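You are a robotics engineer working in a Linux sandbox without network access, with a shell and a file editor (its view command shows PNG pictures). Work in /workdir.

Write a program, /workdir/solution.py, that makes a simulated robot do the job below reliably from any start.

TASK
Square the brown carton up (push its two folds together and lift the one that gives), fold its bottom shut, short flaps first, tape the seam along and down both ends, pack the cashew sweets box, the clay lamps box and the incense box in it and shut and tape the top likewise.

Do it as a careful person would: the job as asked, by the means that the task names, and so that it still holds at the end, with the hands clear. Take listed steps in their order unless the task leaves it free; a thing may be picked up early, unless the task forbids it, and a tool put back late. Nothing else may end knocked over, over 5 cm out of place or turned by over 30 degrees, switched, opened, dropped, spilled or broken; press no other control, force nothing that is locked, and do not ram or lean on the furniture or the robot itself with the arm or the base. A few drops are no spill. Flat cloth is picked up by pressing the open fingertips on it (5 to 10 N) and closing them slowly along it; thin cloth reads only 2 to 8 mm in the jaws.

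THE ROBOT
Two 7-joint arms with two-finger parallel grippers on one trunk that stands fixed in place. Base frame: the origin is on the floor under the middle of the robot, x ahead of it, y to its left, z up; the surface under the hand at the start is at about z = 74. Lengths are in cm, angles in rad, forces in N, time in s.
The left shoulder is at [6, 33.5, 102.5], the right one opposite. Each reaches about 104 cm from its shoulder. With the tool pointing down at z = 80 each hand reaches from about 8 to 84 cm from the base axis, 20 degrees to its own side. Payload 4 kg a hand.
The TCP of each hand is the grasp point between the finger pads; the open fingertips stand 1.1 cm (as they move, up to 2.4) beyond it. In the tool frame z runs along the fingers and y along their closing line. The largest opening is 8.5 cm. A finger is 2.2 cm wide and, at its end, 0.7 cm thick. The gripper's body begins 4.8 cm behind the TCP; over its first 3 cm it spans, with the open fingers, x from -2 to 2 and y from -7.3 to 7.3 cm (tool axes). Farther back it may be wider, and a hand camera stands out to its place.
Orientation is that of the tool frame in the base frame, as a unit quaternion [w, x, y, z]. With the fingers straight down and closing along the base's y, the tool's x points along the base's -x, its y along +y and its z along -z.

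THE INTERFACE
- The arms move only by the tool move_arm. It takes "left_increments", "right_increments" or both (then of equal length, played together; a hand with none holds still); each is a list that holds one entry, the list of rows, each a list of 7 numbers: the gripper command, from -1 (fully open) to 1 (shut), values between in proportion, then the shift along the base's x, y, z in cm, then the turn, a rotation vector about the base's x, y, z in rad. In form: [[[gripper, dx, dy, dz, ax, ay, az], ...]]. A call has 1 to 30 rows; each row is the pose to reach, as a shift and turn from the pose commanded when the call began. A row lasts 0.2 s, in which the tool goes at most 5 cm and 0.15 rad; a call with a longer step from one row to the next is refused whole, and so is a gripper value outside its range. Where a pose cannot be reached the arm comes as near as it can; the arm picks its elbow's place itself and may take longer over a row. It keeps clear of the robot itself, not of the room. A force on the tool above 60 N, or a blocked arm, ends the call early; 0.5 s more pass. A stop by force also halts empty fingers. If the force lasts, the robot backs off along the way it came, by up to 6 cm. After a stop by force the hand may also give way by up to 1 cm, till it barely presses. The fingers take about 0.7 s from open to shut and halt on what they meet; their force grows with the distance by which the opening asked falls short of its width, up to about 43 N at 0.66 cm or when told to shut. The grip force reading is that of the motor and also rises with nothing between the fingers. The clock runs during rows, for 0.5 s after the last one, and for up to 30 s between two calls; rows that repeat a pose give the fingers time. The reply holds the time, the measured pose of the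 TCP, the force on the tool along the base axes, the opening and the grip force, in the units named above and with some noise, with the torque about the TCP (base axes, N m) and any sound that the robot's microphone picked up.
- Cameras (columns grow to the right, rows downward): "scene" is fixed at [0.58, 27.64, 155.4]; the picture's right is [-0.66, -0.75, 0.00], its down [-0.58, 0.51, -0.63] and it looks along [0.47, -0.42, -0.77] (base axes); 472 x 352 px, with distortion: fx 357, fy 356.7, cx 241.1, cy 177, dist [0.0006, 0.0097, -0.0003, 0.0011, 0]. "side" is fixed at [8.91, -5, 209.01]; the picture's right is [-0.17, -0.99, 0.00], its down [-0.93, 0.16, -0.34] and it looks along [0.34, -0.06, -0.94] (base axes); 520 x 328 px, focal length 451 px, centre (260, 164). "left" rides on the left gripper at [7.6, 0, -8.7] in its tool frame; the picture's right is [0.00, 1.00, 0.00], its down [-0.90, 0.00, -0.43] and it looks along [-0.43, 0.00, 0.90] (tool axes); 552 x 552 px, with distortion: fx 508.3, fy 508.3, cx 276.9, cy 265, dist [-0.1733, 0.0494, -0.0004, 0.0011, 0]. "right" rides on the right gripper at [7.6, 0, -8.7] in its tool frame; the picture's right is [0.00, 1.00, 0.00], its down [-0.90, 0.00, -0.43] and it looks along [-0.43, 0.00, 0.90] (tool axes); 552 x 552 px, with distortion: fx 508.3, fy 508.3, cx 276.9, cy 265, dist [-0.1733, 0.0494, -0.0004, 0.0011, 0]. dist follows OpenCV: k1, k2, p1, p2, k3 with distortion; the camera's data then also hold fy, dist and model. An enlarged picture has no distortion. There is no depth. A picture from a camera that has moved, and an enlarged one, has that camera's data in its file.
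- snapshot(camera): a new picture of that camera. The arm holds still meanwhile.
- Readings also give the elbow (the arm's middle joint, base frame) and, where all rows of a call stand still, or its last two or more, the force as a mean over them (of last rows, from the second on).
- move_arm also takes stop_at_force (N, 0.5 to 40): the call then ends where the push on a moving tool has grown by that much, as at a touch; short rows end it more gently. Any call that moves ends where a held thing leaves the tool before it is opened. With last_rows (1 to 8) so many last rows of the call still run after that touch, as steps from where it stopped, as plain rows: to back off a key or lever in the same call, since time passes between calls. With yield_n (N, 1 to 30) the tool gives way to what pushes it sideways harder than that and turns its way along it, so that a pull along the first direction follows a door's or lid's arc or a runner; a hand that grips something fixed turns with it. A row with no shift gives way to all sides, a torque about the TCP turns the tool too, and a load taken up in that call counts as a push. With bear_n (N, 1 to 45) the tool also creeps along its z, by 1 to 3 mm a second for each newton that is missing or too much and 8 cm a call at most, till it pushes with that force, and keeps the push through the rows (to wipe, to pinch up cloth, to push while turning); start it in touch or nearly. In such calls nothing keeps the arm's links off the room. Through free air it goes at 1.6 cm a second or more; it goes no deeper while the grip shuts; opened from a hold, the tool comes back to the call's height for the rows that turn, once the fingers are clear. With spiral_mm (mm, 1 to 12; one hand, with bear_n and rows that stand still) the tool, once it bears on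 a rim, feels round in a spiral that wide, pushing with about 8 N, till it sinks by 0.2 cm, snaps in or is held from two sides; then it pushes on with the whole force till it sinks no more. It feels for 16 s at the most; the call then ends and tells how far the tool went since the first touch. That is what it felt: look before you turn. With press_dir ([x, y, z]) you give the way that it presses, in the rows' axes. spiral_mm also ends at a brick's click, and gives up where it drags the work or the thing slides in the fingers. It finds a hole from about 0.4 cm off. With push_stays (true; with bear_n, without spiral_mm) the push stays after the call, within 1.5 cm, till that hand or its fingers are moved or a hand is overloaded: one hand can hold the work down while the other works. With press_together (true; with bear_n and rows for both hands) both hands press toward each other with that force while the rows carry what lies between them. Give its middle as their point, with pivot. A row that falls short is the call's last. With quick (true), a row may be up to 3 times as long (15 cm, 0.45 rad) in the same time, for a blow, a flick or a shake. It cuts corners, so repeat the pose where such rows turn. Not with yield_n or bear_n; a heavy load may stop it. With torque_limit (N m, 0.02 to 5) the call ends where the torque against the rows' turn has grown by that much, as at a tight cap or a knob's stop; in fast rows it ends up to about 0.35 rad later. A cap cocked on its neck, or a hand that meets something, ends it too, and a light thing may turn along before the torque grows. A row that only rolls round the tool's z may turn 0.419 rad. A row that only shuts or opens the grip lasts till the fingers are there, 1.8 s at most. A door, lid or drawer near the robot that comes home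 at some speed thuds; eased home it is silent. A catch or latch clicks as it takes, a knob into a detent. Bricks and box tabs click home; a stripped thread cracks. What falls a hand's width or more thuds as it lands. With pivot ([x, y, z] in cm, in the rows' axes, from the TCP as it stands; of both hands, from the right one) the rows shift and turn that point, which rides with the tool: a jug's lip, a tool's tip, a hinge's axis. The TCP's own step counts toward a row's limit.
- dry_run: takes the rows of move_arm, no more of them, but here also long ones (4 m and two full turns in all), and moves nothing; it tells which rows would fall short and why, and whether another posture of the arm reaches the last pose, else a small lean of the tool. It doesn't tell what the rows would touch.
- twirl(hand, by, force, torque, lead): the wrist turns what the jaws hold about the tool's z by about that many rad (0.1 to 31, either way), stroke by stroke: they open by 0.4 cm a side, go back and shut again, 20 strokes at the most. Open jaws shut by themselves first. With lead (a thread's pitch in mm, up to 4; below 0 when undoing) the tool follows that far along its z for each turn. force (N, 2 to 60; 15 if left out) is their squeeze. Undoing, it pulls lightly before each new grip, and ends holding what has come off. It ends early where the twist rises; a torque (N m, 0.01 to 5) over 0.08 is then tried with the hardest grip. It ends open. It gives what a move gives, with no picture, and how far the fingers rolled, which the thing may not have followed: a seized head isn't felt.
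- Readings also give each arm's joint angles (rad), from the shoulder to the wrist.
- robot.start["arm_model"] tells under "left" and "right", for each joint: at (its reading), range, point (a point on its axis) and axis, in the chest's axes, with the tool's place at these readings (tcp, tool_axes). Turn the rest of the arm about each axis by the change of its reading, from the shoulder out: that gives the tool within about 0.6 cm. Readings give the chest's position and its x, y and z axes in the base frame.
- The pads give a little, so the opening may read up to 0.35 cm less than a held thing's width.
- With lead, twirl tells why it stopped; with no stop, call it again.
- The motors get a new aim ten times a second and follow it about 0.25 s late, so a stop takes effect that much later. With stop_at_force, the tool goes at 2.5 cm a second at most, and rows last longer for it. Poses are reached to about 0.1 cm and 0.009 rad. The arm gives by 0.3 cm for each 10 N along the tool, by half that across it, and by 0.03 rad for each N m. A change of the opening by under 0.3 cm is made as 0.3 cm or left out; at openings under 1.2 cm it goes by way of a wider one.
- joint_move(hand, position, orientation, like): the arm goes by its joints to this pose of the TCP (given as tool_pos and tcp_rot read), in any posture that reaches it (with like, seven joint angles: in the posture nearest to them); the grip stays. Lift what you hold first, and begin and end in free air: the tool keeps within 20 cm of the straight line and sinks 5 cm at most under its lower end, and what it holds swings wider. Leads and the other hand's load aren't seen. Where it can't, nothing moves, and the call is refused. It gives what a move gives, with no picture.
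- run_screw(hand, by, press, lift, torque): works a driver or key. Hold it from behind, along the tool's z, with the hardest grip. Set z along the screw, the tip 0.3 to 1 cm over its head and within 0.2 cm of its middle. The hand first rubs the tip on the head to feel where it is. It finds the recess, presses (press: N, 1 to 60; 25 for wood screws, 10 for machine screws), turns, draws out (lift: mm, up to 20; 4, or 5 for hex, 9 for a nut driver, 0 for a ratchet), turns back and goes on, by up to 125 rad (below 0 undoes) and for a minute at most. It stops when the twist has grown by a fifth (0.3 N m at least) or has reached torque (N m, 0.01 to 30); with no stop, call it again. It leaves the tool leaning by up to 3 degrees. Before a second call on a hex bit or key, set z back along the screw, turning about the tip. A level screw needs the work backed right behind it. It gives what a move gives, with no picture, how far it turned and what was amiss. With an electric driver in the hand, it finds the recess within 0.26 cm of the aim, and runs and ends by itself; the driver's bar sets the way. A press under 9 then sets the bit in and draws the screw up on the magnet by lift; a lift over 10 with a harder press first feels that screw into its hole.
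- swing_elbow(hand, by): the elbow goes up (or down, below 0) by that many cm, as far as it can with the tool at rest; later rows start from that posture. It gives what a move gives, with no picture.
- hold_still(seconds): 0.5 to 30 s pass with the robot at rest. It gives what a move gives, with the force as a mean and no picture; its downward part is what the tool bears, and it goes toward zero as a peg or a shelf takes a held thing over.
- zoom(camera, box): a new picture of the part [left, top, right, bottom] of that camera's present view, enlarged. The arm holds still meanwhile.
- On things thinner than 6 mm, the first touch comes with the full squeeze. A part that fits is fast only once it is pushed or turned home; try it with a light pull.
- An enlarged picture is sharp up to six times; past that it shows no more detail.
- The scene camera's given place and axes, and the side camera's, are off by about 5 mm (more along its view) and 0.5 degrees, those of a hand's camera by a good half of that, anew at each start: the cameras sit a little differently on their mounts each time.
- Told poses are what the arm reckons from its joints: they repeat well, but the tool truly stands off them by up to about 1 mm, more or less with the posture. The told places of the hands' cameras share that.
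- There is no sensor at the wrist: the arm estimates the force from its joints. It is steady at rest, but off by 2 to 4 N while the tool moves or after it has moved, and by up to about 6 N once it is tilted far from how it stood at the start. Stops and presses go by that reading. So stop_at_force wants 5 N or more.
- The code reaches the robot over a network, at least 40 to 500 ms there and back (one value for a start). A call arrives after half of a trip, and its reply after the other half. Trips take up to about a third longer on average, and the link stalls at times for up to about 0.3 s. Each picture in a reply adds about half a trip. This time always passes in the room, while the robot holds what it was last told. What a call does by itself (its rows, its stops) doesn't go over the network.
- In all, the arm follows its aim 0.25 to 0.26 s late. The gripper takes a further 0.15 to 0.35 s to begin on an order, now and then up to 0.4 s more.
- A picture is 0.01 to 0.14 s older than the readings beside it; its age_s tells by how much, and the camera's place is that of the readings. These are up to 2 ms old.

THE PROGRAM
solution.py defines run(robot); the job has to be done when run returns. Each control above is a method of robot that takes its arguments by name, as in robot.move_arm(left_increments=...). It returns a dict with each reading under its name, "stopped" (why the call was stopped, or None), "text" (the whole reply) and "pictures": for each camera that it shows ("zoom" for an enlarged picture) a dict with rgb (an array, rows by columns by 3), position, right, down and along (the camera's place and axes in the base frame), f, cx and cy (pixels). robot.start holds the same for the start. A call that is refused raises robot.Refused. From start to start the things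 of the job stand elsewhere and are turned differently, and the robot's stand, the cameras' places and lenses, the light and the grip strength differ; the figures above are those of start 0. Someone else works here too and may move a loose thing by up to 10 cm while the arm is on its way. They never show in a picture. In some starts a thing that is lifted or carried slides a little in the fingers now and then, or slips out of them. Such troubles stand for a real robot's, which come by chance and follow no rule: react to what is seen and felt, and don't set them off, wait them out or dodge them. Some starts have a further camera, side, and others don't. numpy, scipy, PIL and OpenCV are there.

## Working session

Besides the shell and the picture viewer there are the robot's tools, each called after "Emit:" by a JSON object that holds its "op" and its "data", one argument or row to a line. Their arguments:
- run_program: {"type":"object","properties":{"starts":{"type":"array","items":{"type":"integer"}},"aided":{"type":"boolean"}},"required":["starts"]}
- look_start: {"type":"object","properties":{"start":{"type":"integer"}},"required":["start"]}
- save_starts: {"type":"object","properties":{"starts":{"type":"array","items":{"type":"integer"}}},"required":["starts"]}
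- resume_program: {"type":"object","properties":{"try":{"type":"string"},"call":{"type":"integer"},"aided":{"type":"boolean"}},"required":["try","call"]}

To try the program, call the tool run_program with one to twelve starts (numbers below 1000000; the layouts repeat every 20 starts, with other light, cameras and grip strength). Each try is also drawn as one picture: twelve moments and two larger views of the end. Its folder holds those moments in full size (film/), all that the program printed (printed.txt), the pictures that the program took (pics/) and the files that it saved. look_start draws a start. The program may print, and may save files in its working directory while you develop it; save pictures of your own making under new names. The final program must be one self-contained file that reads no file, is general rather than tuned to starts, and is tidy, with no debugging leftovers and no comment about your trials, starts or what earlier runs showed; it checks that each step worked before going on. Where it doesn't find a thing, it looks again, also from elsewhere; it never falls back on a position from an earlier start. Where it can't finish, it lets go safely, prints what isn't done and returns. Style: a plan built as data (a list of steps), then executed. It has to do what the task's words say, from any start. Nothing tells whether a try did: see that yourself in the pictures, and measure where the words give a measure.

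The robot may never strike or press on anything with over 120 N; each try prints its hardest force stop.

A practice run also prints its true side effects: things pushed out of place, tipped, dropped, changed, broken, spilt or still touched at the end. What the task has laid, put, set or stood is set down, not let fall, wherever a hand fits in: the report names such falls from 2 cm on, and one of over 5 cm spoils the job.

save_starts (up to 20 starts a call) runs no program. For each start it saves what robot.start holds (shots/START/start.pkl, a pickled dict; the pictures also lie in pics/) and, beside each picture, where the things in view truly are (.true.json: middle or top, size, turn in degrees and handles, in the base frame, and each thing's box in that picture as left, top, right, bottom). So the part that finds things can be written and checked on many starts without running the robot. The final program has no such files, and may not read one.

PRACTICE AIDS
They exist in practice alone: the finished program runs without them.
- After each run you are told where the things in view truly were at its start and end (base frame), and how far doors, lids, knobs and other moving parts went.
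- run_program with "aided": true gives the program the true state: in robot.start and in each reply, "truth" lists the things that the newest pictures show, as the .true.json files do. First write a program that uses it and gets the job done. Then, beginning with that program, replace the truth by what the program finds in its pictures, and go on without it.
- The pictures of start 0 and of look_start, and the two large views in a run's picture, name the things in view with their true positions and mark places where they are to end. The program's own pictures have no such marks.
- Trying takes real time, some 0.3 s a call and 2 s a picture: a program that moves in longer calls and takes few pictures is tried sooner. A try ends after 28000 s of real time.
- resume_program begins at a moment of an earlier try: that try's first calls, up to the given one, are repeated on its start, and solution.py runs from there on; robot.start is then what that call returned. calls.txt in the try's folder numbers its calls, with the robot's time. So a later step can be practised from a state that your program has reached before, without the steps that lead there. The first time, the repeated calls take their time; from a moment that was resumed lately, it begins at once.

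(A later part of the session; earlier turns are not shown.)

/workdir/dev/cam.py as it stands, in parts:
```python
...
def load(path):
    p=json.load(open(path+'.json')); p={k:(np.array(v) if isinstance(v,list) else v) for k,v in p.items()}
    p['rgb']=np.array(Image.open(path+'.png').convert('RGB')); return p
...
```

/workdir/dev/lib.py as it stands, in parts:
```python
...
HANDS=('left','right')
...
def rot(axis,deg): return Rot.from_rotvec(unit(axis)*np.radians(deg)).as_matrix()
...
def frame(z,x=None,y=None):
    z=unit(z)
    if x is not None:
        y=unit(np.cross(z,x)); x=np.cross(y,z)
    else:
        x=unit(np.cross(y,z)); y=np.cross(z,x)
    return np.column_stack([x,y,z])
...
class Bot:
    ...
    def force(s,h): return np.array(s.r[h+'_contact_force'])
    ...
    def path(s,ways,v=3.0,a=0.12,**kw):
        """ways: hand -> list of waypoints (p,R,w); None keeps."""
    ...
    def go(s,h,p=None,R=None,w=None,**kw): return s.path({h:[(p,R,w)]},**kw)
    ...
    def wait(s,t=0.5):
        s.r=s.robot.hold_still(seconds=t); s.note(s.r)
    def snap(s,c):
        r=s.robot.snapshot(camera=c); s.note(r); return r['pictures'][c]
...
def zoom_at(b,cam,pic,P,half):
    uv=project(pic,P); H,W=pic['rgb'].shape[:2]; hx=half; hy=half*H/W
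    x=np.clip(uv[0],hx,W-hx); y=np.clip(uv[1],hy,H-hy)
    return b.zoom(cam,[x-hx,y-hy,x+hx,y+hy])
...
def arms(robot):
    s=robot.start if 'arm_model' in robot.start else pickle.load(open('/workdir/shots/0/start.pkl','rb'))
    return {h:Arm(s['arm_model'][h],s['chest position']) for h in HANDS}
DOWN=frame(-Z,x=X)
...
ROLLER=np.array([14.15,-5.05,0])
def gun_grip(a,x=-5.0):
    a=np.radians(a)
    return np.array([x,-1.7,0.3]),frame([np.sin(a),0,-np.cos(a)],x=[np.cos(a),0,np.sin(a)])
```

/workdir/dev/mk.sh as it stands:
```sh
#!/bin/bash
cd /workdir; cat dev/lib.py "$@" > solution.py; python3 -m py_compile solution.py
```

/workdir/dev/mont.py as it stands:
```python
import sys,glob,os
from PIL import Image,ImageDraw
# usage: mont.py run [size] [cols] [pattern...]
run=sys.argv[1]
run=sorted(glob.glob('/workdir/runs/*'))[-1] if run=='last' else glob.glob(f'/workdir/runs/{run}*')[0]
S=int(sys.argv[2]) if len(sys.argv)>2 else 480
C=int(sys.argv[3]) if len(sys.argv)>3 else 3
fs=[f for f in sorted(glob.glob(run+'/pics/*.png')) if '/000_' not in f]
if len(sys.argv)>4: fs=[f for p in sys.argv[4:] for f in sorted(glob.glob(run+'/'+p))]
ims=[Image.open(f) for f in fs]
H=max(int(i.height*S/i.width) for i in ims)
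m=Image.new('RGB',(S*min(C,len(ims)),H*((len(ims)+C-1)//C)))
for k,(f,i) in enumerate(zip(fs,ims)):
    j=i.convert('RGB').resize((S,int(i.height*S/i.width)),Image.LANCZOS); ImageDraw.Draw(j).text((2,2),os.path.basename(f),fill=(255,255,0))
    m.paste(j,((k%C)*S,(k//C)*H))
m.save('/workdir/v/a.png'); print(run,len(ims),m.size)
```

Emit:
{"op": "resume_program", "data": {
  "try": "018_start13",
  "call": 73,
  "aided": true
}}

```text
start 13: the program crashed; ended at 157 s after 4 calls; force stops 1, the hardest at 62 N; side effects: gift carton back bottom is still touched; gift carton front bottom is still touched; picture: runs/019_start13/film.png
truly, at the start (base frame, cm): brown carton middle [46.5, -6.5, 74.2], turned -90.0 degrees; cashew sweets box middle [35.6, 21.0, 75.7], turned 167.0 degrees; brown carton inside top [42.0, -6.5, 82.8], turned -90.0 degrees; clay lamps box middle [47.0, 25.9, 75.9], turned 86.0 degrees; incense box middle [65.8, 23.6, 75.2], turned -157.0 degrees; brown carton back wall middle [46.5, -23.5, 75.2], turned to 178.0 degrees (shut 90.0, open 0.0); brown carton left wall middle [46.5, -3.0, 74.9], turned to 2.0 degrees (shut 90.0, open 0.0); brown carton back bottom flap middle [37.1, -23.5, 75.2], turned to 0.0 degrees (shut 90.0, open 0.0); brown carton front bottom flap middle [37.1, -6.5, 74.2], turned to 0.0 degrees (shut 90.0, open 0.0); brown carton left bottom flap middle [37.5, -3.0, 74.9], turned to 0.0 degrees (shut 90.0, open 0.0); brown carton back top flap middle [55.9, -23.5, 75.2], turned to 0.0 degrees (shut 90.0, open 0.0); brown carton front top flap middle [55.9, -6.5, 74.2], turned to 0.0 degrees (shut 90.0, open 0.0); brown carton left top flap middle [55.5, -3.0, 74.9], turned to 0.0 degrees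 (shut 90.0, open 0.0)
truly, at the end (base frame, cm): brown carton middle [50.1, -19.1, 87.6], turned -5.0 degrees; cashew sweets box middle [35.6, 21.0, 75.7], turned 167.0 degrees; brown carton inside top [50.9, -10.5, 92.1], turned -5.0 degrees; clay lamps box middle [46.9, 26.9, 75.9], turned 86.0 degrees; incense box middle [65.8, 23.6, 75.2], turned -157.0 degrees; brown carton back bottom flap middle [51.7, -2.4, 97.0], turned to 7.3 degrees (shut 90.0, open 0.0); brown carton front bottom flap middle [50.1, -18.4, 97.0], turned to 9.0 degrees (shut 90.0, open 0.0); brown carton back wall middle [51.8, -1.8, 87.6], turned to 90.3 degrees (shut 90.0, open 0.0); brown carton right bottom flap middle [59.0, -11.2, 93.6], turned to 73.2 degrees (shut 90.0, open 0.0); brown carton left bottom flap middle [43.0, -9.7, 93.3], turned to 76.5 degrees (shut 90.0, open 0.0); brown carton left wall middle [38.8, -9.3, 87.6], turned to 89.7 degrees (shut 90.0, open 0.0); brown carton right wall middle [63.1, -11.6, 87.6], turned to 89.7 degrees (shut 90.0, open 0.0); brown carton back top flap middle [51.8, -1.9, 78.3], turned to 1.0 degrees (shut 90.0, open 0.0); brown carton front top flap middle [50.1, -19.1, 78.3], turned to 0.2 degrees (shut 90.0, open 0.0); brown carton left top flap middle [38.8, -9.3, 78.7], turned to -0.0 degrees (shut 90.0, open 0.0); brown carton right top flap middle [63.1, -11.6, 78.7], turned to -0.0 degrees (shut 90.0, open 0.0)
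truly, parts that move: brown carton back wall turns from 90 (shut) to 0 (open) degrees: 178 at the start, 90.3 to 178 on the way, 90.3 at the end; brown carton left wall turns from 90 (shut) to 0 (open) degrees: 2 at the start, 2 to 89.7 on the way, 89.7 at the end; brown carton back bottom flap turns from 90 (shut) to 0 (open) degrees: 0 at the start, -0.5 to 7.6 on the way, 7.3 at the end; brown carton front bottom flap turns from 90 (shut) to 0 (open) degrees: 0 at the start, -0.6 to 9.3 on the way, 9 at the end; brown carton left bottom flap turns from 90 (shut) to 0 (open) degrees: 0 at the start, 0 to 76.5 on the way, 76.5 at the end; brown carton back top flap turns from 90 (shut) to 0 (open) degrees: 0 at the start, 0 to 1.2 on the way, 1 at the end; brown carton front top flap turns from 90 (shut) to 0 (open) degrees: 0 at the start, 0 to 0.8 on the way, 0.2 at the end; brown carton left top flap turns from 90 (shut) to 0 (open) degrees: 0 at the start, 0 to 0 on the way, -0 at the end
at [ 1.3 -0.3  1.6] [ 0.8  0.8 -0.8] [76.4, 72.6, -0.6, -0.5] [0.6, 1.2] 89.3 [49.2, -18.9, 87.6] -6.0
th20 [-3.2 21.3  5.1] [  0.3 -19.9   5.1] [76.5, 72.9, 9.3, 7.6] [0.6, 1.1] 89.7 [49.4, -19.0, 87.6] -6.0
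   ! 157.0 ['stopped in row 4 (left hand): the force on the tool passed its limit at 62 N (the readings are from after the stop); the commanded pose is now the measured one']
Traceback (most recent call last):
  File "solution.py", line 180, in run
    b.path({h:[pose(h,t) for t in np.linspace(last,th,int(abs(th-last)/5)+1)[1:]] for h in HANDS}); last=th; short(f'th{th}')
    ~~~~~~^^^^^^^^^^^^^^^^^^^^^^^^^^^^^^^^^^^^^^^^^^^^^^^^^^^^^^^^^^^^^^^^^^^^^^^^^^^^^^^^^^^^^^^^
  File "solution.py", line 74, in path
    return s.rows(out,**kw)
           ~~~~~~^^^^^^^^^^
  File "solution.py", line 54, in rows
    if any('out of reach' in l or 'blocked' in l or 'passed its limit' in l for l in e): raise RuntimeError('fell short')
                                                                                         ^^^^^^^^^^^^^^^^^^^^^^^^^^^^^^^^
RuntimeError: fell short
```

```bash
cd /workdir && python3 dev/mont.py last 520 3; tail -3 runs/019_start13/calls.txt
```

```text
75 153.2 s move_arm
76 155.0 s move_arm
77 157.0 s move_armTraceback (most recent call last):
  File "/workdir/dev/mont.py", line 11, in <module>
    H=max(int(i.height*S/i.width) for i in ims)
ValueError: max() iterable argument is empty
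```

View /workdir/v/a.png

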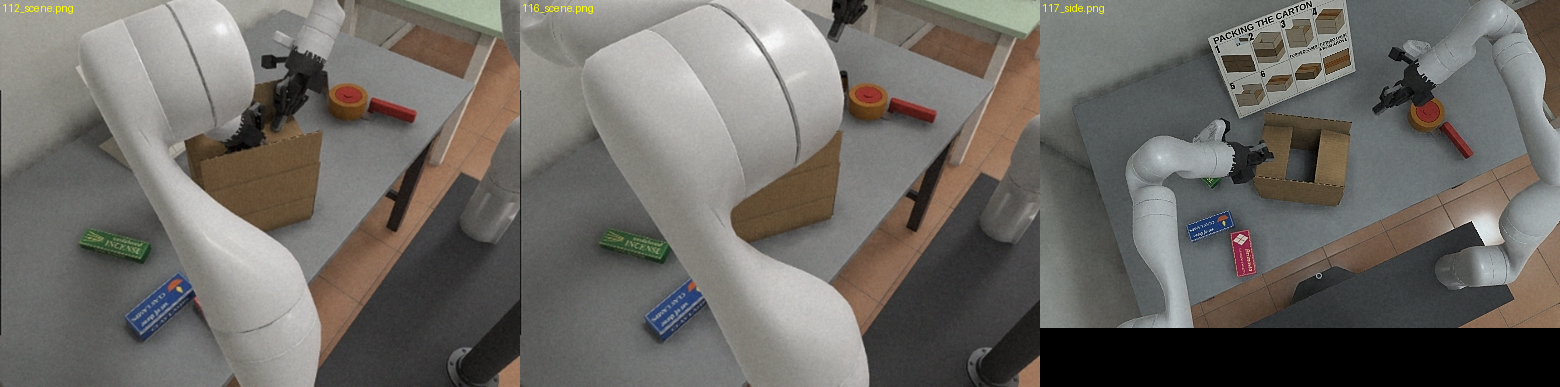

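```bash
cd /workdir && cat > dev/e6.py <<'E'
def run(robot):
    b=Bot(robot); A=arms(robot); b.w={'left':0,'right':0}
    M=np.array([46.7,-4.5,87.6])
    SG={'left':1,'right':-1}
    def short(tag):
        T=b.truth
        print(tag,b.force('left'),b.force('right'),[T[n+' bottom flap']['now'] for n in ('left','right')],T['brown carton']['centre'],T['brown carton']['yaw'])
    def pose(h,th,r=6.0,off=0):
        o=SG[h]*Y; t=np.radians(th)
        e=np.cos(t)*Z-np.sin(t)*o; n=np.cos(t)*o+np.sin(t)*Z
        R=rot(X,-SG[h]*np.interp(th,[90,160],[15,0]))@frame(-Z,x=o)
        tip=M+12.2*o+4.7*Z+r*e+(0.18+1.1*abs(R[:,0]@n)+off)*n
        return (tip-2.4*R[:,2],R,0)
    b.path({h:[(b.cmd[h][0]+8*Z+3*SG[h]*Y,),pose(h,0,off=4),pose(h,0,off=0.5)] for h in HANDS}); short('at')
    last=0
    for th,hold in ((90,0),(30,0),(90,10),(30,0),(130,0),(50,0),(130,10),(50,10),(145,0),(60,0),(155,0),(70,0),(165,0),(70,10)):
        b.path({h:[pose(h,t) for t in np.linspace(last,th,int(abs(th-last)/5)+1)[1:]] for h in HANDS}); last=th; short(f'th{th}')
        if hold: b.wait(hold); short('  held')
E
dev/mk.sh dev/e6.py
```

```text
(no output)
```

Emit:
{"op": "resume_program", "data": {
  "try": "015_start13",
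  "call": 51,
  "aided": true
}}

```text
start 13: the program ran to its end; ended at 206 s after 19 calls; force stops 0; side effects: none; picture: runs/020_start13/film.png
truly, at the start (base frame, cm): brown carton middle [46.5, -6.5, 74.2], turned -90.0 degrees; cashew sweets box middle [35.6, 21.0, 75.7], turned 167.0 degrees; brown carton inside top [42.0, -6.5, 82.8], turned -90.0 degrees; clay lamps box middle [47.0, 25.9, 75.9], turned 86.0 degrees; incense box middle [65.8, 23.6, 75.2], turned -157.0 degrees; brown carton back wall middle [46.5, -23.5, 75.2], turned to 178.0 degrees (shut 90.0, open 0.0); brown carton left wall middle [46.5, -3.0, 74.9], turned to 2.0 degrees (shut 90.0, open 0.0); brown carton back bottom flap middle [37.1, -23.5, 75.2], turned to 0.0 degrees (shut 90.0, open 0.0); brown carton front bottom flap middle [37.1, -6.5, 74.2], turned to 0.0 degrees (shut 90.0, open 0.0); brown carton left bottom flap middle [37.5, -3.0, 74.9], turned to 0.0 degrees (shut 90.0, open 0.0); brown carton back top flap middle [55.9, -23.5, 75.2], turned to 0.0 degrees (shut 90.0, open 0.0); brown carton front top flap middle [55.9, -6.5, 74.2], turned to 0.0 degrees (shut 90.0, open 0.0); brown carton left top flap middle [55.5, -3.0, 74.9], turned to 0.0 degrees (shut 90.0, open 0.0)
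truly, at the end (base frame, cm): brown carton middle [37.9, -4.3, 87.6], turned -90.0 degrees; cashew sweets box middle [35.6, 21.0, 75.7], turned 167.0 degrees; brown carton inside top [46.6, -4.2, 92.1], turned -90.0 degrees; clay lamps box middle [46.9, 26.9, 75.9], turned 86.0 degrees; incense box middle [65.8, 23.6, 75.2], turned -157.0 degrees; brown carton left bottom flap middle [46.4, 3.4, 91.7], turned to 98.7 degrees (shut 90.0, open 0.0); brown carton right bottom flap middle [46.8, -12.5, 91.6], turned to 99.1 degrees (shut 90.0, open 0.0); brown carton left wall middle [46.5, 7.7, 87.6], turned to 87.7 degrees (shut 90.0, open 0.0); brown carton right wall middle [46.7, -16.7, 87.6], turned to 87.7 degrees (shut 90.0, open 0.0); brown carton back bottom flap middle [55.3, -4.8, 97.0], turned to 0.0 degrees (shut 90.0, open 0.0); brown carton front bottom flap middle [37.9, -4.3, 97.0], turned to 0.0 degrees (shut 90.0, open 0.0); brown carton back wall middle [55.3, -4.8, 87.6], turned to 92.3 degrees (shut 90.0, open 0.0); brown carton left top flap middle [46.5, 7.7, 78.7], turned to -0.0 degrees (shut 90.0, open 0.0); brown carton right top flap middle [46.7, -16.7, 78.7], turned to -0.0 degrees (shut 90.0, open 0.0); brown carton front top flap middle [38.0, -4.3, 78.3], turned to 0.9 degrees (shut 90.0, open 0.0); brown carton back top flap middle [55.2, -4.8, 78.3], turned to 0.4 degrees (shut 90.0, open 0.0)
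truly, parts that move: brown carton back wall turns from 90 (shut) to 0 (open) degrees: 178 at the start, 90.7 to 178 on the way, 92.3 at the end; brown carton left wall turns from 90 (shut) to 0 (open) degrees: 2 at the start, 2 to 89.3 on the way, 87.7 at the end; brown carton back bottom flap turns from 90 (shut) to 0 (open) degrees: 0 at the start, 0 to 0 on the way, 0 at the end; brown carton front bottom flap turns from 90 (shut) to 0 (open) degrees: 0 at the start, 0 to 0 on the way, 0 at the end; brown carton left bottom flap turns from 90 (shut) to 0 (open) degrees: 0 at the start, 0 to 164.3 on the way, 98.7 at the end; brown carton back top flap turns from 90 (shut) to 0 (open) degrees: 0 at the start, 0 to 0.7 on the way, 0.4 at the end; brown carton front top flap turns from 90 (shut) to 0 (open) degrees: 0 at the start, 0 to 0.9 on the way, 0.9 at the end; brown carton left top flap turns from 90 (shut) to 0 (open) degrees: 0 at the start, 0 to 0 on the way, -0 at the end
at [ 2.2 -0.3  0.9] [ 0.1 -1.9 -1.1] [-0.0, -0.0] [38.0, -4.5, 87.6] -90.0
th90 [1.1 2.8 4.5] [ 0.9 -3.   4.3] [87.2, 86.9] [38.1, -4.7, 87.6] -90.0
th30 [-0.1  1.7 -0.3] [ 0.9  1.3 -0.9] [44.1, 44.0] [38.0, -4.7, 87.6] -90.0
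th90 [0.5 2.6 4.7] [ 3.2 -2.3  3.7] [88.2, 87.3] [38.0, -4.6, 87.6] -90.0
  held [1.2 1.1 4.1] [ 3.3 -2.1  3.5] [88.6, 87.5] [38.0, -4.6, 87.6] -90.0
th30 [ 0.1 -0.9  1.2] [ 0.6  0.2 -2.4] [52.2, 51.5] [38.0, -4.6, 87.6] -89.0
th130 [1.4 0.1 5.4] [0.8 0.7 2.3] [128.7, 126.5] [38.0, -4.5, 87.6] -89.0
th50 [1.4 0.7 0. ] [ 1.8  0.4 -1.2] [67.8, 66.6] [38.0, -4.4, 87.6] -89.0
th130 [ 0.3 -1.5  5.2] [2.4 0.2 2.3] [128.5, 127.5] [38.0, -4.4, 87.6] -89.0
  held [ 0.6 -1.2  5. ] [2.4 0.9 0.5] [129.2, 128.0] [38.0, -4.4, 87.6] -89.0
th50 [0.8 0.9 0.6] [ 0.7  1.  -1.6] [78.1, 77.4] [38.0, -4.4, 87.6] -89.0
  held [0.9 0.9 0.8] [ 0.3  1.4 -1.2] [78.1, 77.4] [38.0, -4.4, 87.6] -89.0
th145 [ 0.2 -1.8  4.9] [1.5 2.7 3.8] [143.8, 142.3] [38.0, -4.4, 87.6] -89.0
th60 [ 1.5 -0.1  0. ] [ 0.8  2.4 -2.7] [82.4, 81.6] [37.9, -4.4, 87.6] -89.0
th155 [ 0.7 -2.2  3.2] [3.  2.7 3.1] [154.7, 152.8] [37.9, -4.4, 87.6] -89.0
th70 [1.2 1.1 1.3] [ 1.2 -0.4 -0.9] [89.3, 89.4] [37.9, -4.3, 87.6] -89.0
th165 [ 1.3 -1.   2.4] [2.2 3.  1.3] [164.3, 164.3] [37.9, -4.3, 87.6] -89.0
th70 [ 2.3  0.6 -0.2] [ 1.2  2.2 -1.5] [98.7, 99.1] [37.9, -4.3, 87.6] -90.0
  held [ 2.3  0.7 -0.5] [ 1.2  2.3 -1.5] [98.7, 99.1] [37.9, -4.3, 87.6] -90.0
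```

```bash
cd /workdir && tail -3 runs/020_start13/calls.txt && cat > dev/e7.py <<'E'
def run(robot):
    b=Bot(robot); A=arms(robot); b.w={'left':0,'right':0}
    M=np.array([46.6,-4.5,87.6])
    SG={'left':1,'right':-1}
    def short(tag):
        T=b.truth; g=lambda n:T.get(n,{}).get('now')
        print(tag,b.force('left'),b.force('right'),[g(n+' bottom flap') for n in ('left','right','front','back')],[g(n+' top flap') for n in ('front','back')],g('left wall'),T.get('brown carton',{}).get('centre'),T.get('brown carton',{}).get('yaw'))
    def clamp(h,M,turn,gap):
        Q=rot(Z,turn); R=Q@rot(X,-SG[h]*5)@DOWN
        return (M+Q@(SG[h]*(12.3+1.15+gap)*Y)+1.8*Z-2.4*R[:,2],R,0)
    b.path({h:[(b.cmd[h][0]+4*Z+6*SG[h]*Y,),clamp(h,M+10*Z,0,4),clamp(h,M,0,2)] for h in HANDS}); short('at')
    b.path({h:[clamp(h,M,0,-0.6)] for h in HANDS},v=0.5); short('clamp')
    N=np.array([45,-10,87.6])
    b.path({h:[clamp(h,M+Z,0,-0.6)]+[clamp(h,M+(N-M)*t+Z,90*t,-0.6) for t in np.linspace(0,1,19)[1:]] for h in HANDS}); short('turned')
    b.path({h:[clamp(h,N,90,-0.6),clamp(h,N,90,1.5)] for h in HANDS},v=0.5); short('down')
    b.path({h:[clamp(h,N+14*Z,90,1)]+[clamp(h,N+14*Z,t,1) for t in range(80,-1,-10)] for h in HANDS}); short('back')
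    M=N
    def pose(h,th,r=6.5,off=0):
        o=SG[h]*Y; t=np.radians(th)
        e=np.cos(t)*Z-np.sin(t)*o; n=np.cos(t)*o+np.sin(t)*Z
        R=rot(X,-SG[h]*40)@DOWN
        tip=M+8.68*o+5.05*Z+r*e+(0.18+0.6*abs(R[:,1]@n)+off)*n
        return (tip-2.4*R[:,2],R,0)
    b.path({h:[pose(h,0,off=4),pose(h,0,off=0.5)] for h in HANDS}); short('at')
    b.snap('side')
    last=0
    for th,hold in ((20,0),(60,0),(90,0),(30,0),(90,30),(40,0),(90,30),(50,0),(90,60),(50,20)):
        b.path({h:[pose(h,t) for t in np.linspace(last,th,int(abs(th-last)/5)+1)[1:]] for h in HANDS}); last=th; short(f'th{th}')
        t0=time.time()
        while hold>0: b.wait(min(hold,30)); hold-=30; short(f'  held {time.time()-t0:.0f}')
    b.path({h:[(b.cmd[h][0]+10*Z+8*SG[h]*Y,)] for h in HANDS}); short('off')
    b.snap('scene'); b.snap('side'); short('end')
E
dev/mk.sh dev/e7.py
```

```text
68 189.8 s move_arm
69 194.7 s move_arm
70 205.7 s hold_still
```

Emit:
{"op": "resume_program", "data": {
  "try": "020_start13",
  "call": 69,
  "aided": true
}}

```text
start 13: the program ran to its end; ended at 395 s after 25 calls; force stops 0; side effects: none; picture: runs/021_start13/film.png
truly, at the start (base frame, cm): brown carton middle [46.5, -6.5, 74.2], turned -90.0 degrees; cashew sweets box middle [35.6, 21.0, 75.7], turned 167.0 degrees; brown carton inside top [42.0, -6.5, 82.8], turned -90.0 degrees; clay lamps box middle [47.0, 25.9, 75.9], turned 86.0 degrees; incense box middle [65.8, 23.6, 75.2], turned -157.0 degrees; brown carton back wall middle [46.5, -23.5, 75.2], turned to 178.0 degrees (shut 90.0, open 0.0); brown carton left wall middle [46.5, -3.0, 74.9], turned to 2.0 degrees (shut 90.0, open 0.0); brown carton back bottom flap middle [37.1, -23.5, 75.2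], turned to 0.0 degrees (shut 90.0, open 0.0); brown carton front bottom flap middle [37.1, -6.5, 74.2], turned to 0.0 degrees (shut 90.0, open 0.0); brown carton left bottom flap middle [37.5, -3.0, 74.9], turned to 0.0 degrees (shut 90.0, open 0.0); brown carton back top flap middle [55.9, -23.5, 75.2], turned to 0.0 degrees (shut 90.0, open 0.0); brown carton front top flap middle [55.9, -6.5, 74.2], turned to 0.0 degrees (shut 90.0, open 0.0); brown carton left top flap middle [55.5, -3.0, 74.9], turned to 0.0 degrees (shut 90.0, open 0.0)
truly, at the end (base frame, cm): brown carton middle [44.6, -18.8, 87.6], turned 1.0 degrees; cashew sweets box middle [35.6, 21.0, 75.7], turned 167.0 degrees; brown carton inside top [44.5, -10.1, 92.1], turned 1.0 degrees; clay lamps box middle [46.9, 26.9, 75.9], turned 86.0 degrees; incense box middle [65.8, 23.6, 75.2], turned -157.0 degrees; brown carton front bottom flap middle [44.6, -15.4, 95.3], turned to 52.6 degrees (shut 90.0, open 0.0); brown carton back bottom flap middle [45.1, -4.8, 95.4], turned to 51.6 degrees (shut 90.0, open 0.0); brown carton back wall middle [45.0, -1.4, 87.6], turned to 92.3 degrees (shut 90.0, open 0.0); brown carton left bottom flap middle [37.0, -10.4, 92.1], turned to 93.4 degrees (shut 90.0, open 0.0); brown carton right bottom flap middle [52.7, -9.8, 92.1], turned to 93.0 degrees (shut 90.0, open 0.0); brown carton left wall middle [32.6, -10.3, 87.6], turned to 87.7 degrees (shut 90.0, open 0.0); brown carton front top flap middle [44.6, -18.7, 78.3], turned to 0.8 degrees (shut 90.0, open 0.0); brown carton back top flap middle [45.0, -1.5, 78.3], turned to 0.9 degrees (shut 90.0, open 0.0); brown carton left top flap middle [32.6, -10.3, 78.7], turned to -0.0 degrees (shut 90.0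, open 0.0); brown carton right top flap middle [57.0, -10.0, 78.7], turned to -0.0 degrees (shut 90.0, open 0.0); red tape gun middle [48.9, -50.6, 76.9], turned 10.0 degrees
truly, parts that move: brown carton back wall turns from 90 (shut) to 0 (open) degrees: 178 at the start, 90.7 to 178 on the way, 92.3 at the end; brown carton left wall turns from 90 (shut) to 0 (open) degrees: 2 at the start, 2 to 89.3 on the way, 87.7 at the end; brown carton back bottom flap turns from 90 (shut) to 0 (open) degrees: 0 at the start, 0 to 87.4 on the way, 51.6 at the end; brown carton front bottom flap turns from 90 (shut) to 0 (open) degrees: 0 at the start, 0 to 89 on the way, 52.6 at the end; brown carton left bottom flap turns from 90 (shut) to 0 (open) degrees: 0 at the start, 0 to 164.3 on the way, 93.4 at the end; brown carton back top flap turns from 90 (shut) to 0 (open) degrees: 0 at the start, 0 to 1.2 on the way, 0.9 at the end; brown carton front top flap turns from 90 (shut) to 0 (open) degrees: 0 at the start, 0 to 1 on the way, 0.8 at the end; brown carton left top flap turns from 90 (shut) to 0 (open) degrees: 0 at the start, 0 to 0 on the way, -0 at the end
at [-0.1  1.   0.2] [ 0.8 -1.3  1.2] [98.7, 99.1, 0.0, 0.0] [0.9, 0.4] 87.7 [37.9, -4.3, 87.6] -90.0
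clamp [ 0.7 11.8  2.6] [  1.2 -14.6   1.3] [93.6, 93.2, 0.0, 0.0] [0.6, 0.7] 87.9 [38.0, -4.3, 87.6] -90.0
turned [-8.  -0.5  0.8] [11.4 -0.6 -0.9] [93.5, 93.1, 0.0, 0.0] [0.6, 0.7] 88.3 [44.7, -18.8, 88.7] 0.0
down [2.6 1.5 2.3] [ 1.3 -0.1  0.1] [93.5, 93.1, 0.0, 0.0] [0.6, 1.2] 87.9 [44.7, -18.6, 87.6] 1.0
back [0.7 0.1 0.8] [ 1.5  0.2 -1.7] [93.5, 93.1, 0.0, 0.0] [0.6, 1.2] 87.9 [44.7, -18.6, 87.6] 1.0
at [1.2 1.1 1.2] [ 0.7 -0.4 -0.1] [93.5, 93.1, 0.0, 0.0] [0.6, 1.2] 87.9 [44.7, -18.6, 87.6] 1.0
th20 [1.5 7.  1.4] [ 1.7 -7.3  1.3] [93.5, 93.0, 16.3, 16.5] [0.6, 1.1] 88.0 [44.9, -18.7, 87.6] 1.0
th60 [3.  7.6 2.6] [ 1.5 -5.   3.4] [93.5, 93.0, 57.9, 56.5] [1.0, 0.8] 88.1 [44.9, -18.8, 87.6] 1.0
th90 [3.2 2.8 5.6] [ 1.1 -2.9  7.1] [93.5, 93.0, 88.0, 85.5] [1.0, 0.8] 88.1 [44.9, -18.8, 87.6] 1.0
th30 [2.9 0.  1.6] [ 1.6  2.6 -1.3] [93.4, 93.0, 44.5, 43.3] [0.9, 0.8] 87.9 [44.8, -18.8, 87.6] 1.0
th90 [3.  2.5 4.5] [ 1.  -2.1  3.7] [93.4, 93.0, 88.6, 86.6] [0.9, 0.8] 87.7 [44.8, -18.8, 87.6] 1.0
  held 35 [3.  2.2 4.1] [ 1.  -1.9  3.8] [93.4, 93.0, 88.6, 87.1] [0.9, 0.8] 87.7 [44.8, -18.8, 87.6] 1.0
th40 [ 1.9 -0.9  0.1] [ 1.   2.6 -1.6] [93.4, 93.0, 52.4, 51.3] [0.9, 0.8] 87.7 [44.7, -18.8, 87.6] 1.0
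th90 [2.8 2.1 5. ] [ 1.9 -0.7  3.2] [93.4, 93.0, 89.0, 87.1] [0.9, 0.9] 87.7 [44.7, -18.8, 87.6] 1.0
  held 33 [2.8 1.9 5.4] [ 2.  -0.6  3.3] [93.4, 93.0, 89.0, 87.1] [0.9, 0.9] 87.7 [44.7, -18.8, 87.6] 1.0
th50 [1.2 0.8 0.5] [-0.7  1.  -2.6] [93.4, 93.0, 52.6, 51.4] [0.9, 0.9] 87.7 [44.7, -18.8, 87.6] 1.0
th90 [2.3 4.2 4.2] [ 1.7 -0.7  5.2] [93.4, 93.0, 88.8, 87.4] [0.9, 0.9] 87.7 [44.7, -18.8, 87.6] 1.0
  held 35 [2.4 3.5 4.6] [ 1.5 -0.1  5.3] [93.4, 93.0, 88.8, 87.4] [0.9, 0.9] 87.7 [44.7, -18.8, 87.6] 1.0
  held 69 [2.2 3.5 4.6] [1.5 0.  5. ] [93.4, 93.0, 88.8, 87.4] [0.9, 0.9] 87.7 [44.6, -18.8, 87.6] 1.0
th50 [ 3.5 -1.   0.3] [-0.4  2.9 -0.6] [93.4, 93.0, 52.6, 51.6] [0.8, 0.9] 87.7 [44.6, -18.8, 87.6] 1.0
  held 16 [ 3.5 -1.   0.1] [-0.3  3.  -0.5] [93.4, 93.0, 52.6, 51.6] [0.8, 0.9] 87.7 [44.6, -18.8, 87.6] 1.0
off [ 2.1 -1.3  1.3] [ 0.4  1.9 -1.3] [93.4, 93.0, 52.6, 51.6] [0.8, 0.9] 87.7 [44.6, -18.8, 87.6] 1.0
end [ 2.1 -1.3  1.3] [ 0.4  1.9 -1.3] [93.4, 93.0, 52.6, 51.6] [0.8, 0.9] 87.7 [44.6, -18.8, 87.6] 1.0
```

```bash
cd /workdir && tail -4 runs/021_start13/calls.txt; sed -n '/^def run/,$p' runs/013_start13/solution.py; cat runs/013_start13/printed.txt | cut -c1-200; python3 dev/mont.py last 520 3
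```

```text
91 391.1 s hold_still
92 393.3 s move_arm
93 393.8 s snapshot
94 394.6 s snapshot
def run(robot):
    b=Bot(robot); A=arms(robot); sc=robot.start['pictures']['scene']; sd=robot.start['pictures']['side']
    def short(tag):
        g=b.truth.get('red tape gun',{})
        print(tag,b.pose('right')[0],b.force('right'),np.array(b.r['right_moment']),b.r['right_width'],b.r['right_grip_force'],g.get('centre'),g.get('yaw'),g.get('tilt'),g.get('handles'),np.array(b.r['right_joint angles']))
    ready(b,A); b.snap('scene'); short('ready')
    G=np.array([48.9,-50.6,76.9]); RG=rot(Z,10)
    gp,gR=gun_grip(35)
    p=G+RG@gp; R=RG@gR
    b.path({'right':[(p+8*Z,R,5.5)],'left':[([46.5,2,80],DOWN,4)]})
    b.go('right',p,v=1.5); b.go('right',w=0); short('gripped'); b.snap('right')
    b.go('right',p+6*Z,v=1); b.wait(1); short('lifted')
    b.go('right',p+28*Z); short('lifted'); b.snap('right')
    b.go('left',[46.5,2,76],v=0.4,stop_at_force=8); b.go('left',b.cmd['left'][0]-0.6*Z); print(b.pose('left')[0],b.force('left'))
    def gun(pr,tilt=0):
        Rg=rot(Y,-tilt)@np.column_stack([-Z,X,-Y])
        return (np.array(pr)+Rg@(gp-ROLLER),Rg@gR)
    b.path({'right':[gun([57,-23.5,84])]}); short('over')
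    b.path({'right':[gun([57,-23.5,78])]})
    b.path({'right':[gun([57,-23.5,75])]},v=0.3,stop_at_force=6); short('touch')
    p0=b.cmd['right'][0]
    b.go('right',p0-0.3*Z); short('press')
    for k in range(1,5):
        b.go('right',p0-0.3*Z-3*k*X,v=0.6); short('drag')
    zoom_at(b,'scene',sc,[48,-23.5,80],60)
    print([t for t in b.r['truth'] if 'tape' in t['name']])
ready [ 41.96 -30.04 108.01] [ 1.1 -2.1  0.4] [0.35 0.21 0.01] 8.51 0.0 [48.9, -50.6, 76.9] 10.0 0 [[40.0, -53.9, 76.9]] [-0.54  0.18 -0.74  1.6   0.12  1.41 -0.21]
gripped [ 44.33 -53.1   77.16] [ 0.  -0.5  3.1] [-0.26  0.01  0.23] 2.21 22.7 [48.9, -50.6, 76.9] 10.0 0 [[40.0, -53.9, 76.9]] [-1.36  0.9  -0.73  2.3  -0.03 -0.22  1.14]
lifted [ 44.27 -53.11  83.19] [ 1.5 -1.5 -5.5] [-0.08  0.3   0.27] 2.21 23.0 [49.0, -50.5, 82.3] 10.0 10 [[40.2, -53.8, 83.9]] [-1.42  0.72 -0.82  2.27 -0.07 -0.03  1.07]
lifted [ 44.25 -53.06 105.16] [-0.3  0.3 -4.2] [-0.4   0.16  0.  ] 2.21 22.4 [49.0, -50.5, 104.3] 10.0 10 [[40.2, -53.8, 105.9]] [-1.91  0.25 -1.27  1.93 -0.32  0.74  1.06]
   ! 38.5 ["stopped in row 10 (left hand): the force on the tool changed by as much as was asked; the commanded pose now lies on the row's line, as far along as the tool got"]
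[46.53  1.77 77.05] [-2.5 -0.8  9.9]
over [ 60.4  -23.89 103.11] [-0.5  0.7 -4. ] [-0.15  0.03  0.01] 2.21 23.1 [62.2, -22.9, 98.0] 88.0 100 [[60.4, -24.6, 107.2]] [-0.58  0.81 -0.57  1.25 -0.56  1.36 -1.26]
   ! 48.5 ["stopped in row 7 (right hand): the force on the tool changed by as much as was asked; the commanded pose now lies on the row's line, as far along as the tool got"]
touch [ 60.41 -23.82  95.77] [ 0.9  0.8 -2.2] [-0.16  0.28  0.18] 2.21 23.0 [62.1, -22.9, 90.7] 90.0 100 [[60.4, -24.5, 99.9]] [-0.58  0.91 -0.57  1.33 -0.54  1.24 -1.16]
press [ 60.45 -23.83  95.77] [1.4 0.5 3.8] [-0.15  0.29  0.18] 2.21 22.2 [62.2, -22.9, 90.7] 91.0 100 [[60.5, -24.5, 99.9]] [-0.58  0.91 -0.57  1.32 -0.54  1.24 -1.16]
drag [ 57.48 -23.79  95.81] [2.8 2.4 1.2] [0.05 0.34 0.39] 2.21 23.1 [59.2, -22.8, 90.7] 90.0 100 [[57.5, -24.5, 99.9]] [-0.63  0.86 -0.58  1.45 -0.56  1.2  -1.11]
drag [ 54.47 -23.8   95.83] [2.6 1.6 6. ] [-0.05  0.37  0.18] 2.21 23.0 [56.2, -22.8, 90.7] 90.0 100 [[54.5, -24.5, 99.9]] [-0.67  0.81 -0.59  1.56 -0.58  1.16 -1.06]
drag [ 51.49 -23.82  95.85] [3.9 2.2 5.6] [0.09 0.57 0.42] 2.21 22.8 [53.2, -22.8, 90.7] 90.0 100 [[51.5, -24.5, 99.9]] [-0.72  0.77 -0.61  1.67 -0.6   1.13 -1.01]
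drag [ 48.49 -23.79  95.81] [2.2 1.9 7.2] [-0.02  0.44  0.23] 2.21 22.9 [50.2, -22.8, 90.7] 90.0 100 [[48.5, -24.5, 99.9]] [-0.77  0.73 -0.63  1.77 -0.61  1.1  -0.97]
[{'name': 'red tape gun', 'centre': [50.2, -22.8, 90.7], 'size': [30.7, 12.5, 5.8], 'yaw': 90.0, 'tilt': 100, 'foot_top_z': [75.1, 106.3], 'handles': [[48.5, -24.5, 99.9]]}]
/workdir/runs/021_start13 3 (1560, 387)
```

View /workdir/v/a.png

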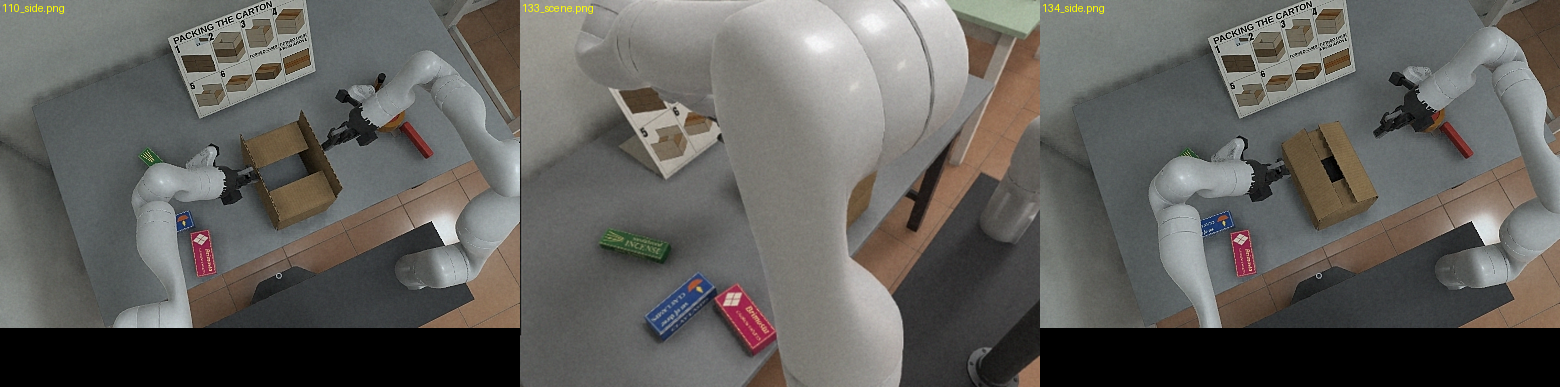

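```bash
cd /workdir && cat > dev/e9.py <<'E'
def run(robot):
    b=Bot(robot); A=arms(robot); b.w={'left':0,'right':0}
    def short(tag):
        T=b.truth; g=lambda n:T.get(n,{}).get('now'); gun=T.get('red tape gun',{})
        print(tag,b.force('left'),b.force('right'),[g(n+' bottom flap') for n in ('front','back')],[g(n+' top flap') for n in ('front','back')],g('left wall'),T.get('brown carton',{}).get('centre'),gun.get('centre'),gun.get('tilt'))
    G=np.array([48.9,-50.6,76.9]); RG=rot(Z,10)
    gp,gR=gun_grip(44)
    p=G+RG@gp; R=RG@gR
    b.path({'right':[(p+22*Z,R,5.5),(p+8*Z,R,5.5)]})
    b.go('right',p,v=1.5); b.go('right',w=0); short('gripped')
    b.go('right',p+6*Z,v=1); b.go('right',p+28*Z); short('lifted')
    gp,gR=gun_grip(45)
    def gun(pr,tilt=0):
        Rg=rot(Y,-tilt)@np.column_stack([-Z,X,-Y])
        return (np.array(pr)+Rg@(gp-ROLLER),Rg@gR)
    b.path({'right':[gun([58,-35,88]),gun([61,-25,88]),gun([61,-9.9,88])]}); short('behind'); print(b.r['right_joint angles'])
    R=rot(Y,-25)@DOWN
    L=lambda z:(np.array([36.5,-10.2,z])-1.1*R[:,2]+0.45*Z,R,6.0)
    b.path({'left':[L(102),L(97.5)]}); short('over')
    for z in (95,93.5,93,92.6,92.3):
        b.path({'left':[L(z)]},v=0.5); short(f'z{z}')
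    b.snap('left'); b.snap('side')
E
dev/mk.sh dev/e9.py
```

```text
(no output)
```

Emit:
{"op": "resume_program", "data": {
  "try": "021_start13",
  "call": 92,
  "aided": true
}}

```text
start 13: the program ran to its end; ended at 426 s after 14 calls; force stops 0; side effects: gift carton back bottom is still touched; gift carton front bottom is still touched; gift tape gun is still touched; picture: runs/022_start13/film.png
truly, at the start (base frame, cm): brown carton middle [46.5, -6.5, 74.2], turned -90.0 degrees; cashew sweets box middle [35.6, 21.0, 75.7], turned 167.0 degrees; brown carton inside top [42.0, -6.5, 82.8], turned -90.0 degrees; clay lamps box middle [47.0, 25.9, 75.9], turned 86.0 degrees; incense box middle [65.8, 23.6, 75.2], turned -157.0 degrees; brown carton back wall middle [46.5, -23.5, 75.2], turned to 178.0 degrees (shut 90.0, open 0.0); brown carton left wall middle [46.5, -3.0, 74.9], turned to 2.0 degrees (shut 90.0, open 0.0); brown carton back bottom flap middle [37.1, -23.5, 75.2], turned to 0.0 degrees (shut 90.0, open 0.0); brown carton front bottom flap middle [37.1, -6.5, 74.2], turned to 0.0 degrees (shut 90.0, open 0.0); brown carton left bottom flap middle [37.5, -3.0, 74.9], turned to 0.0 degrees (shut 90.0, open 0.0); brown carton back top flap middle [55.9, -23.5, 75.2], turned to 0.0 degrees (shut 90.0, open 0.0); brown carton front top flap middle [55.9, -6.5, 74.2], turned to 0.0 degrees (shut 90.0, open 0.0); brown carton left top flap middle [55.5, -3.0, 74.9], turned to 0.0 degrees (shut 90.0, open 0.0)
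truly, at the end (base frame, cm): cashew sweets box middle [35.6, 21.0, 75.7], turned 167.0 degrees; brown carton inside top [44.5, -10.3, 92.1], turned 1.0 degrees; clay lamps box middle [46.9, 26.9, 75.9], turned 86.0 degrees; incense box middle [65.8, 23.6, 75.2], turned -157.0 degrees; brown carton left bottom flap middle [36.9, -10.5, 92.1], turned to 93.4 degrees (shut 90.0, open 0.0); red tape gun middle [66.1, -9.8, 102.2], turned -92.0 degrees; brown carton left wall middle [32.6, -10.4, 87.6], turned to 87.7 degrees (shut 90.0, open 0.0); brown carton front bottom flap middle [44.5, -14.6, 92.7], turned to 90.3 degrees (shut 90.0, open 0.0); brown carton back bottom flap middle [45.1, -5.9, 92.7], turned to 90.3 degrees (shut 90.0, open 0.0); brown carton back wall middle [45.0, -1.6, 87.6], turned to 92.3 degrees (shut 90.0, open 0.0); brown carton left top flap middle [32.6, -10.4, 78.7], turned to -0.0 degrees (shut 90.0, open 0.0); brown carton right bottom flap middle [52.7, -10.0, 92.1], turned to 93.0 degrees (shut 90.0, open 0.0); brown carton back top flap middle [45.0, -1.6, 78.3], turned to -0.1 degrees (shut 90.0, open 0.0); brown carton right wall middle [57.0, -10.1, 87.6], turned to 87.7 degrees (shut 90.0, open 0.0); brown carton right top flap middle [57.0, -10.1, 78.7], turned to -0.0 degrees (shut 90.0, open 0.0); carton leaflet middle [85.9, -15.0, 87.3], turned -90.0 degrees
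truly, parts that move: brown carton back wall turns from 90 (shut) to 0 (open) degrees: 178 at the start, 91.8 to 178 on the way, 92.3 at the end; brown carton left wall turns from 90 (shut) to 0 (open) degrees: 2 at the start, 2 to 88.3 on the way, 87.7 at the end; brown carton back bottom flap turns from 90 (shut) to 0 (open) degrees: 0 at the start, 0 to 90.3 on the way, 90.3 at the end; brown carton front bottom flap turns from 90 (shut) to 0 (open) degrees: 0 at the start, 0 to 90.3 on the way, 90.3 at the end; brown carton left bottom flap turns from 90 (shut) to 0 (open) degrees: 0 at the start, 0 to 98.7 on the way, 93.4 at the end; brown carton back top flap turns from 90 (shut) to 0 (open) degrees: 0 at the start, -0.1 to 1.2 on the way, -0.1 at the end; brown carton front top flap turns from 90 (shut) to 0 (open) degrees: 0 at the start, 0 to 1.9 on the way, 1.9 at the end; brown carton left top flap turns from 90 (shut) to 0 (open) degrees: 0 at the start, 0 to 0 on the way, -0 at the end
gripped [ 2.9 -0.7 -0.3] [ 1.8 -0.1  1.2] [52.6, 51.6] [0.8, 0.9] 87.7 [44.6, -18.8, 87.6] [48.9, -50.6, 76.9] 0
lifted [ 2.2 -0.6  0.3] [ 0.2  0.2 -4.2] [52.6, 51.6] [0.8, 0.9] 87.7 [44.6, -18.8, 87.6] [48.9, -50.6, 104.9] 0
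behind [ 2.4 -0.4  1.4] [ 0.1  0.9 -3.5] [52.6, 51.6] [0.8, 0.9] 87.7 [44.6, -18.8, 87.6] [66.1, -9.9, 102.2] 90
[0.178, 0.709, 0.354, 1.058, -1.009, 1.541, -1.354]
over [ 2.4 -0.6  2.4] [ 0.5  2.1 -4.5] [54.9, 54.9] [0.8, 0.9] 87.7 [44.6, -18.8, 87.6] [66.1, -9.9, 102.2] 90
z95 [2.6 0.4 6.1] [ 0.6  1.9 -4.5] [72.2, 72.7] [0.8, 1.0] 87.7 [44.5, -18.8, 87.6] [66.1, -9.9, 102.2] 90
z93.5 [ 4.  -0.5  8.8] [ 0.6  2.  -4.5] [85.3, 85.8] [0.8, 1.0] 87.7 [44.5, -18.8, 87.6] [66.1, -9.9, 102.2] 90
z93 [ 3.8 -0.3  8.7] [ 0.7  2.1 -4.5] [89.7, 90.1] [0.8, 1.0] 87.7 [44.5, -18.8, 87.6] [66.1, -9.9, 102.2] 90
z92.6 [ 3.3  0.9 14. ] [ 0.5  1.9 -4.6] [90.3, 90.3] [1.1, 0.6] 87.7 [44.5, -18.8, 87.6] [66.1, -9.8, 102.2] 90
z92.3 [ 2.5  1.4 18. ] [ 0.5  1.9 -4.6] [90.3, 90.3] [1.9, -0.1] 87.7 [44.6, -18.9, 87.6] [66.1, -9.8, 102.2] 90
```

```bash
cd /workdir && python3 dev/mont.py last 620 3; tail -4 runs/022_start13/calls.txt
```

```text
/workdir/runs/022_start13 2 (1240, 620)
103 422.8 s move_arm
104 424.0 s move_arm
105 424.5 s snapshot
106 425.2 s snapshot
```

View /workdir/v/a.png

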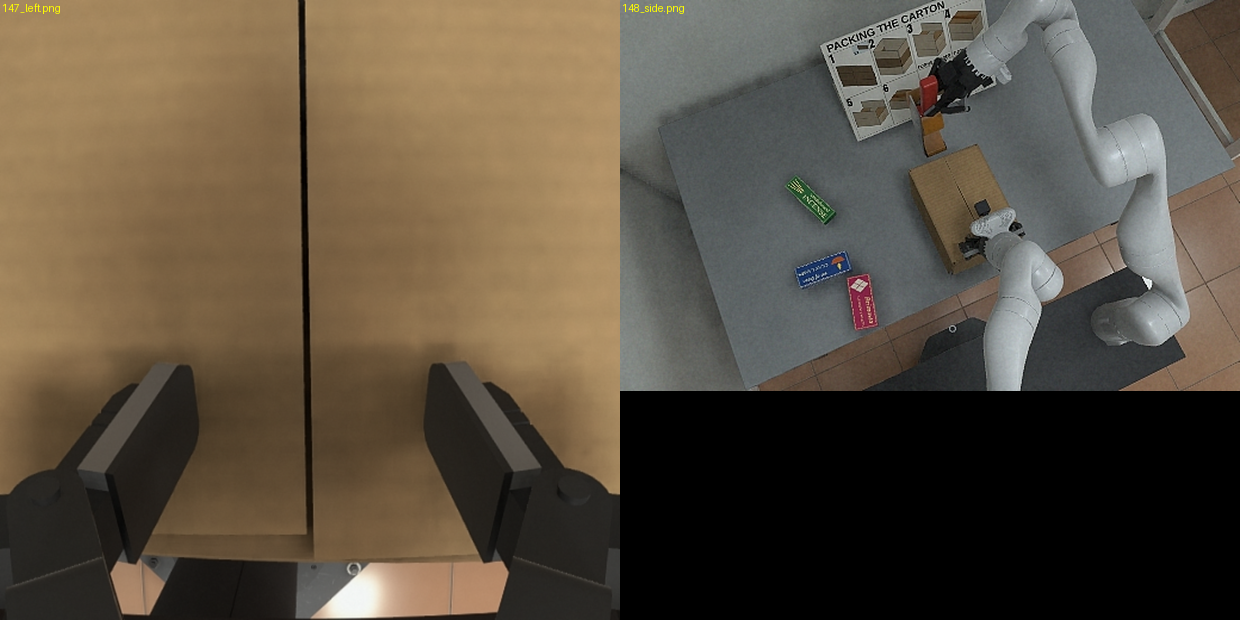

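```bash
cd /workdir && cat > dev/tp.py <<'E'
def setup(robot):
    global b,short,gun,sd,sc
    b=Bot(robot); b.w={'left':6,'right':0}
    P=pickle.load(open('/workdir/shots/13/start.pkl','rb'))['pictures']; sd=P['side']; sc=P['scene']
    gp,gR=gun_grip(45)
    def roller():
        p,R=b.pose('right'); return (p+R@gR.T@(ROLLER-gp)).round(1)
    def short(tag):
        T=b.truth; g=lambda n:T.get(n,{}).get('now'); gun=T.get('red tape gun',{})
        print(tag,b.force('left'),roller(),b.force('right'),np.array(b.r['right_moment']),[g(n+' bottom flap') for n in ('front','back')],T.get('inside',{}).get('top'),gun.get('tilt'),[n for n in b.seen if 'tape' in n and 'gun' not in n])
    def gun(pr,tilt=0):
        Rg=rot(Y,-tilt)@np.column_stack([-Z,X,-Y])
        return (np.array(pr)+Rg@(gp-ROLLER),Rg@gR)
E
cat > dev/e10.py <<'E'
def run(robot):
    setup(robot); y=-10.1
    for x in (58.8,58.3,57.9,57.5):
        b.path({'right':[gun([x,y,87.5])]},v=0.4); short(f'x{x}')
    for z in (90,92.3):
        b.path({'right':[gun([57.5,y,z])]},v=0.4); short(f'z{z}')
    zoom_at(b,'side',sd,[55,-10,93],45)
    b.path({'right':[gun([57.4,y,93.1]),gun([57,y,93.5]),gun([56,y,93.6])]},v=0.4); short('edge')
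    for x in (54,52,50,48):
        b.path({'right':[gun([x,y,93.6])]},v=0.4); short(f'x{x}')
    zoom_at(b,'side',sd,[55,-10,93],45); b.snap('right'); b.snap('scene')
E
dev/mk.sh dev/tp.py dev/e10.py
```

```text
(no output)
```

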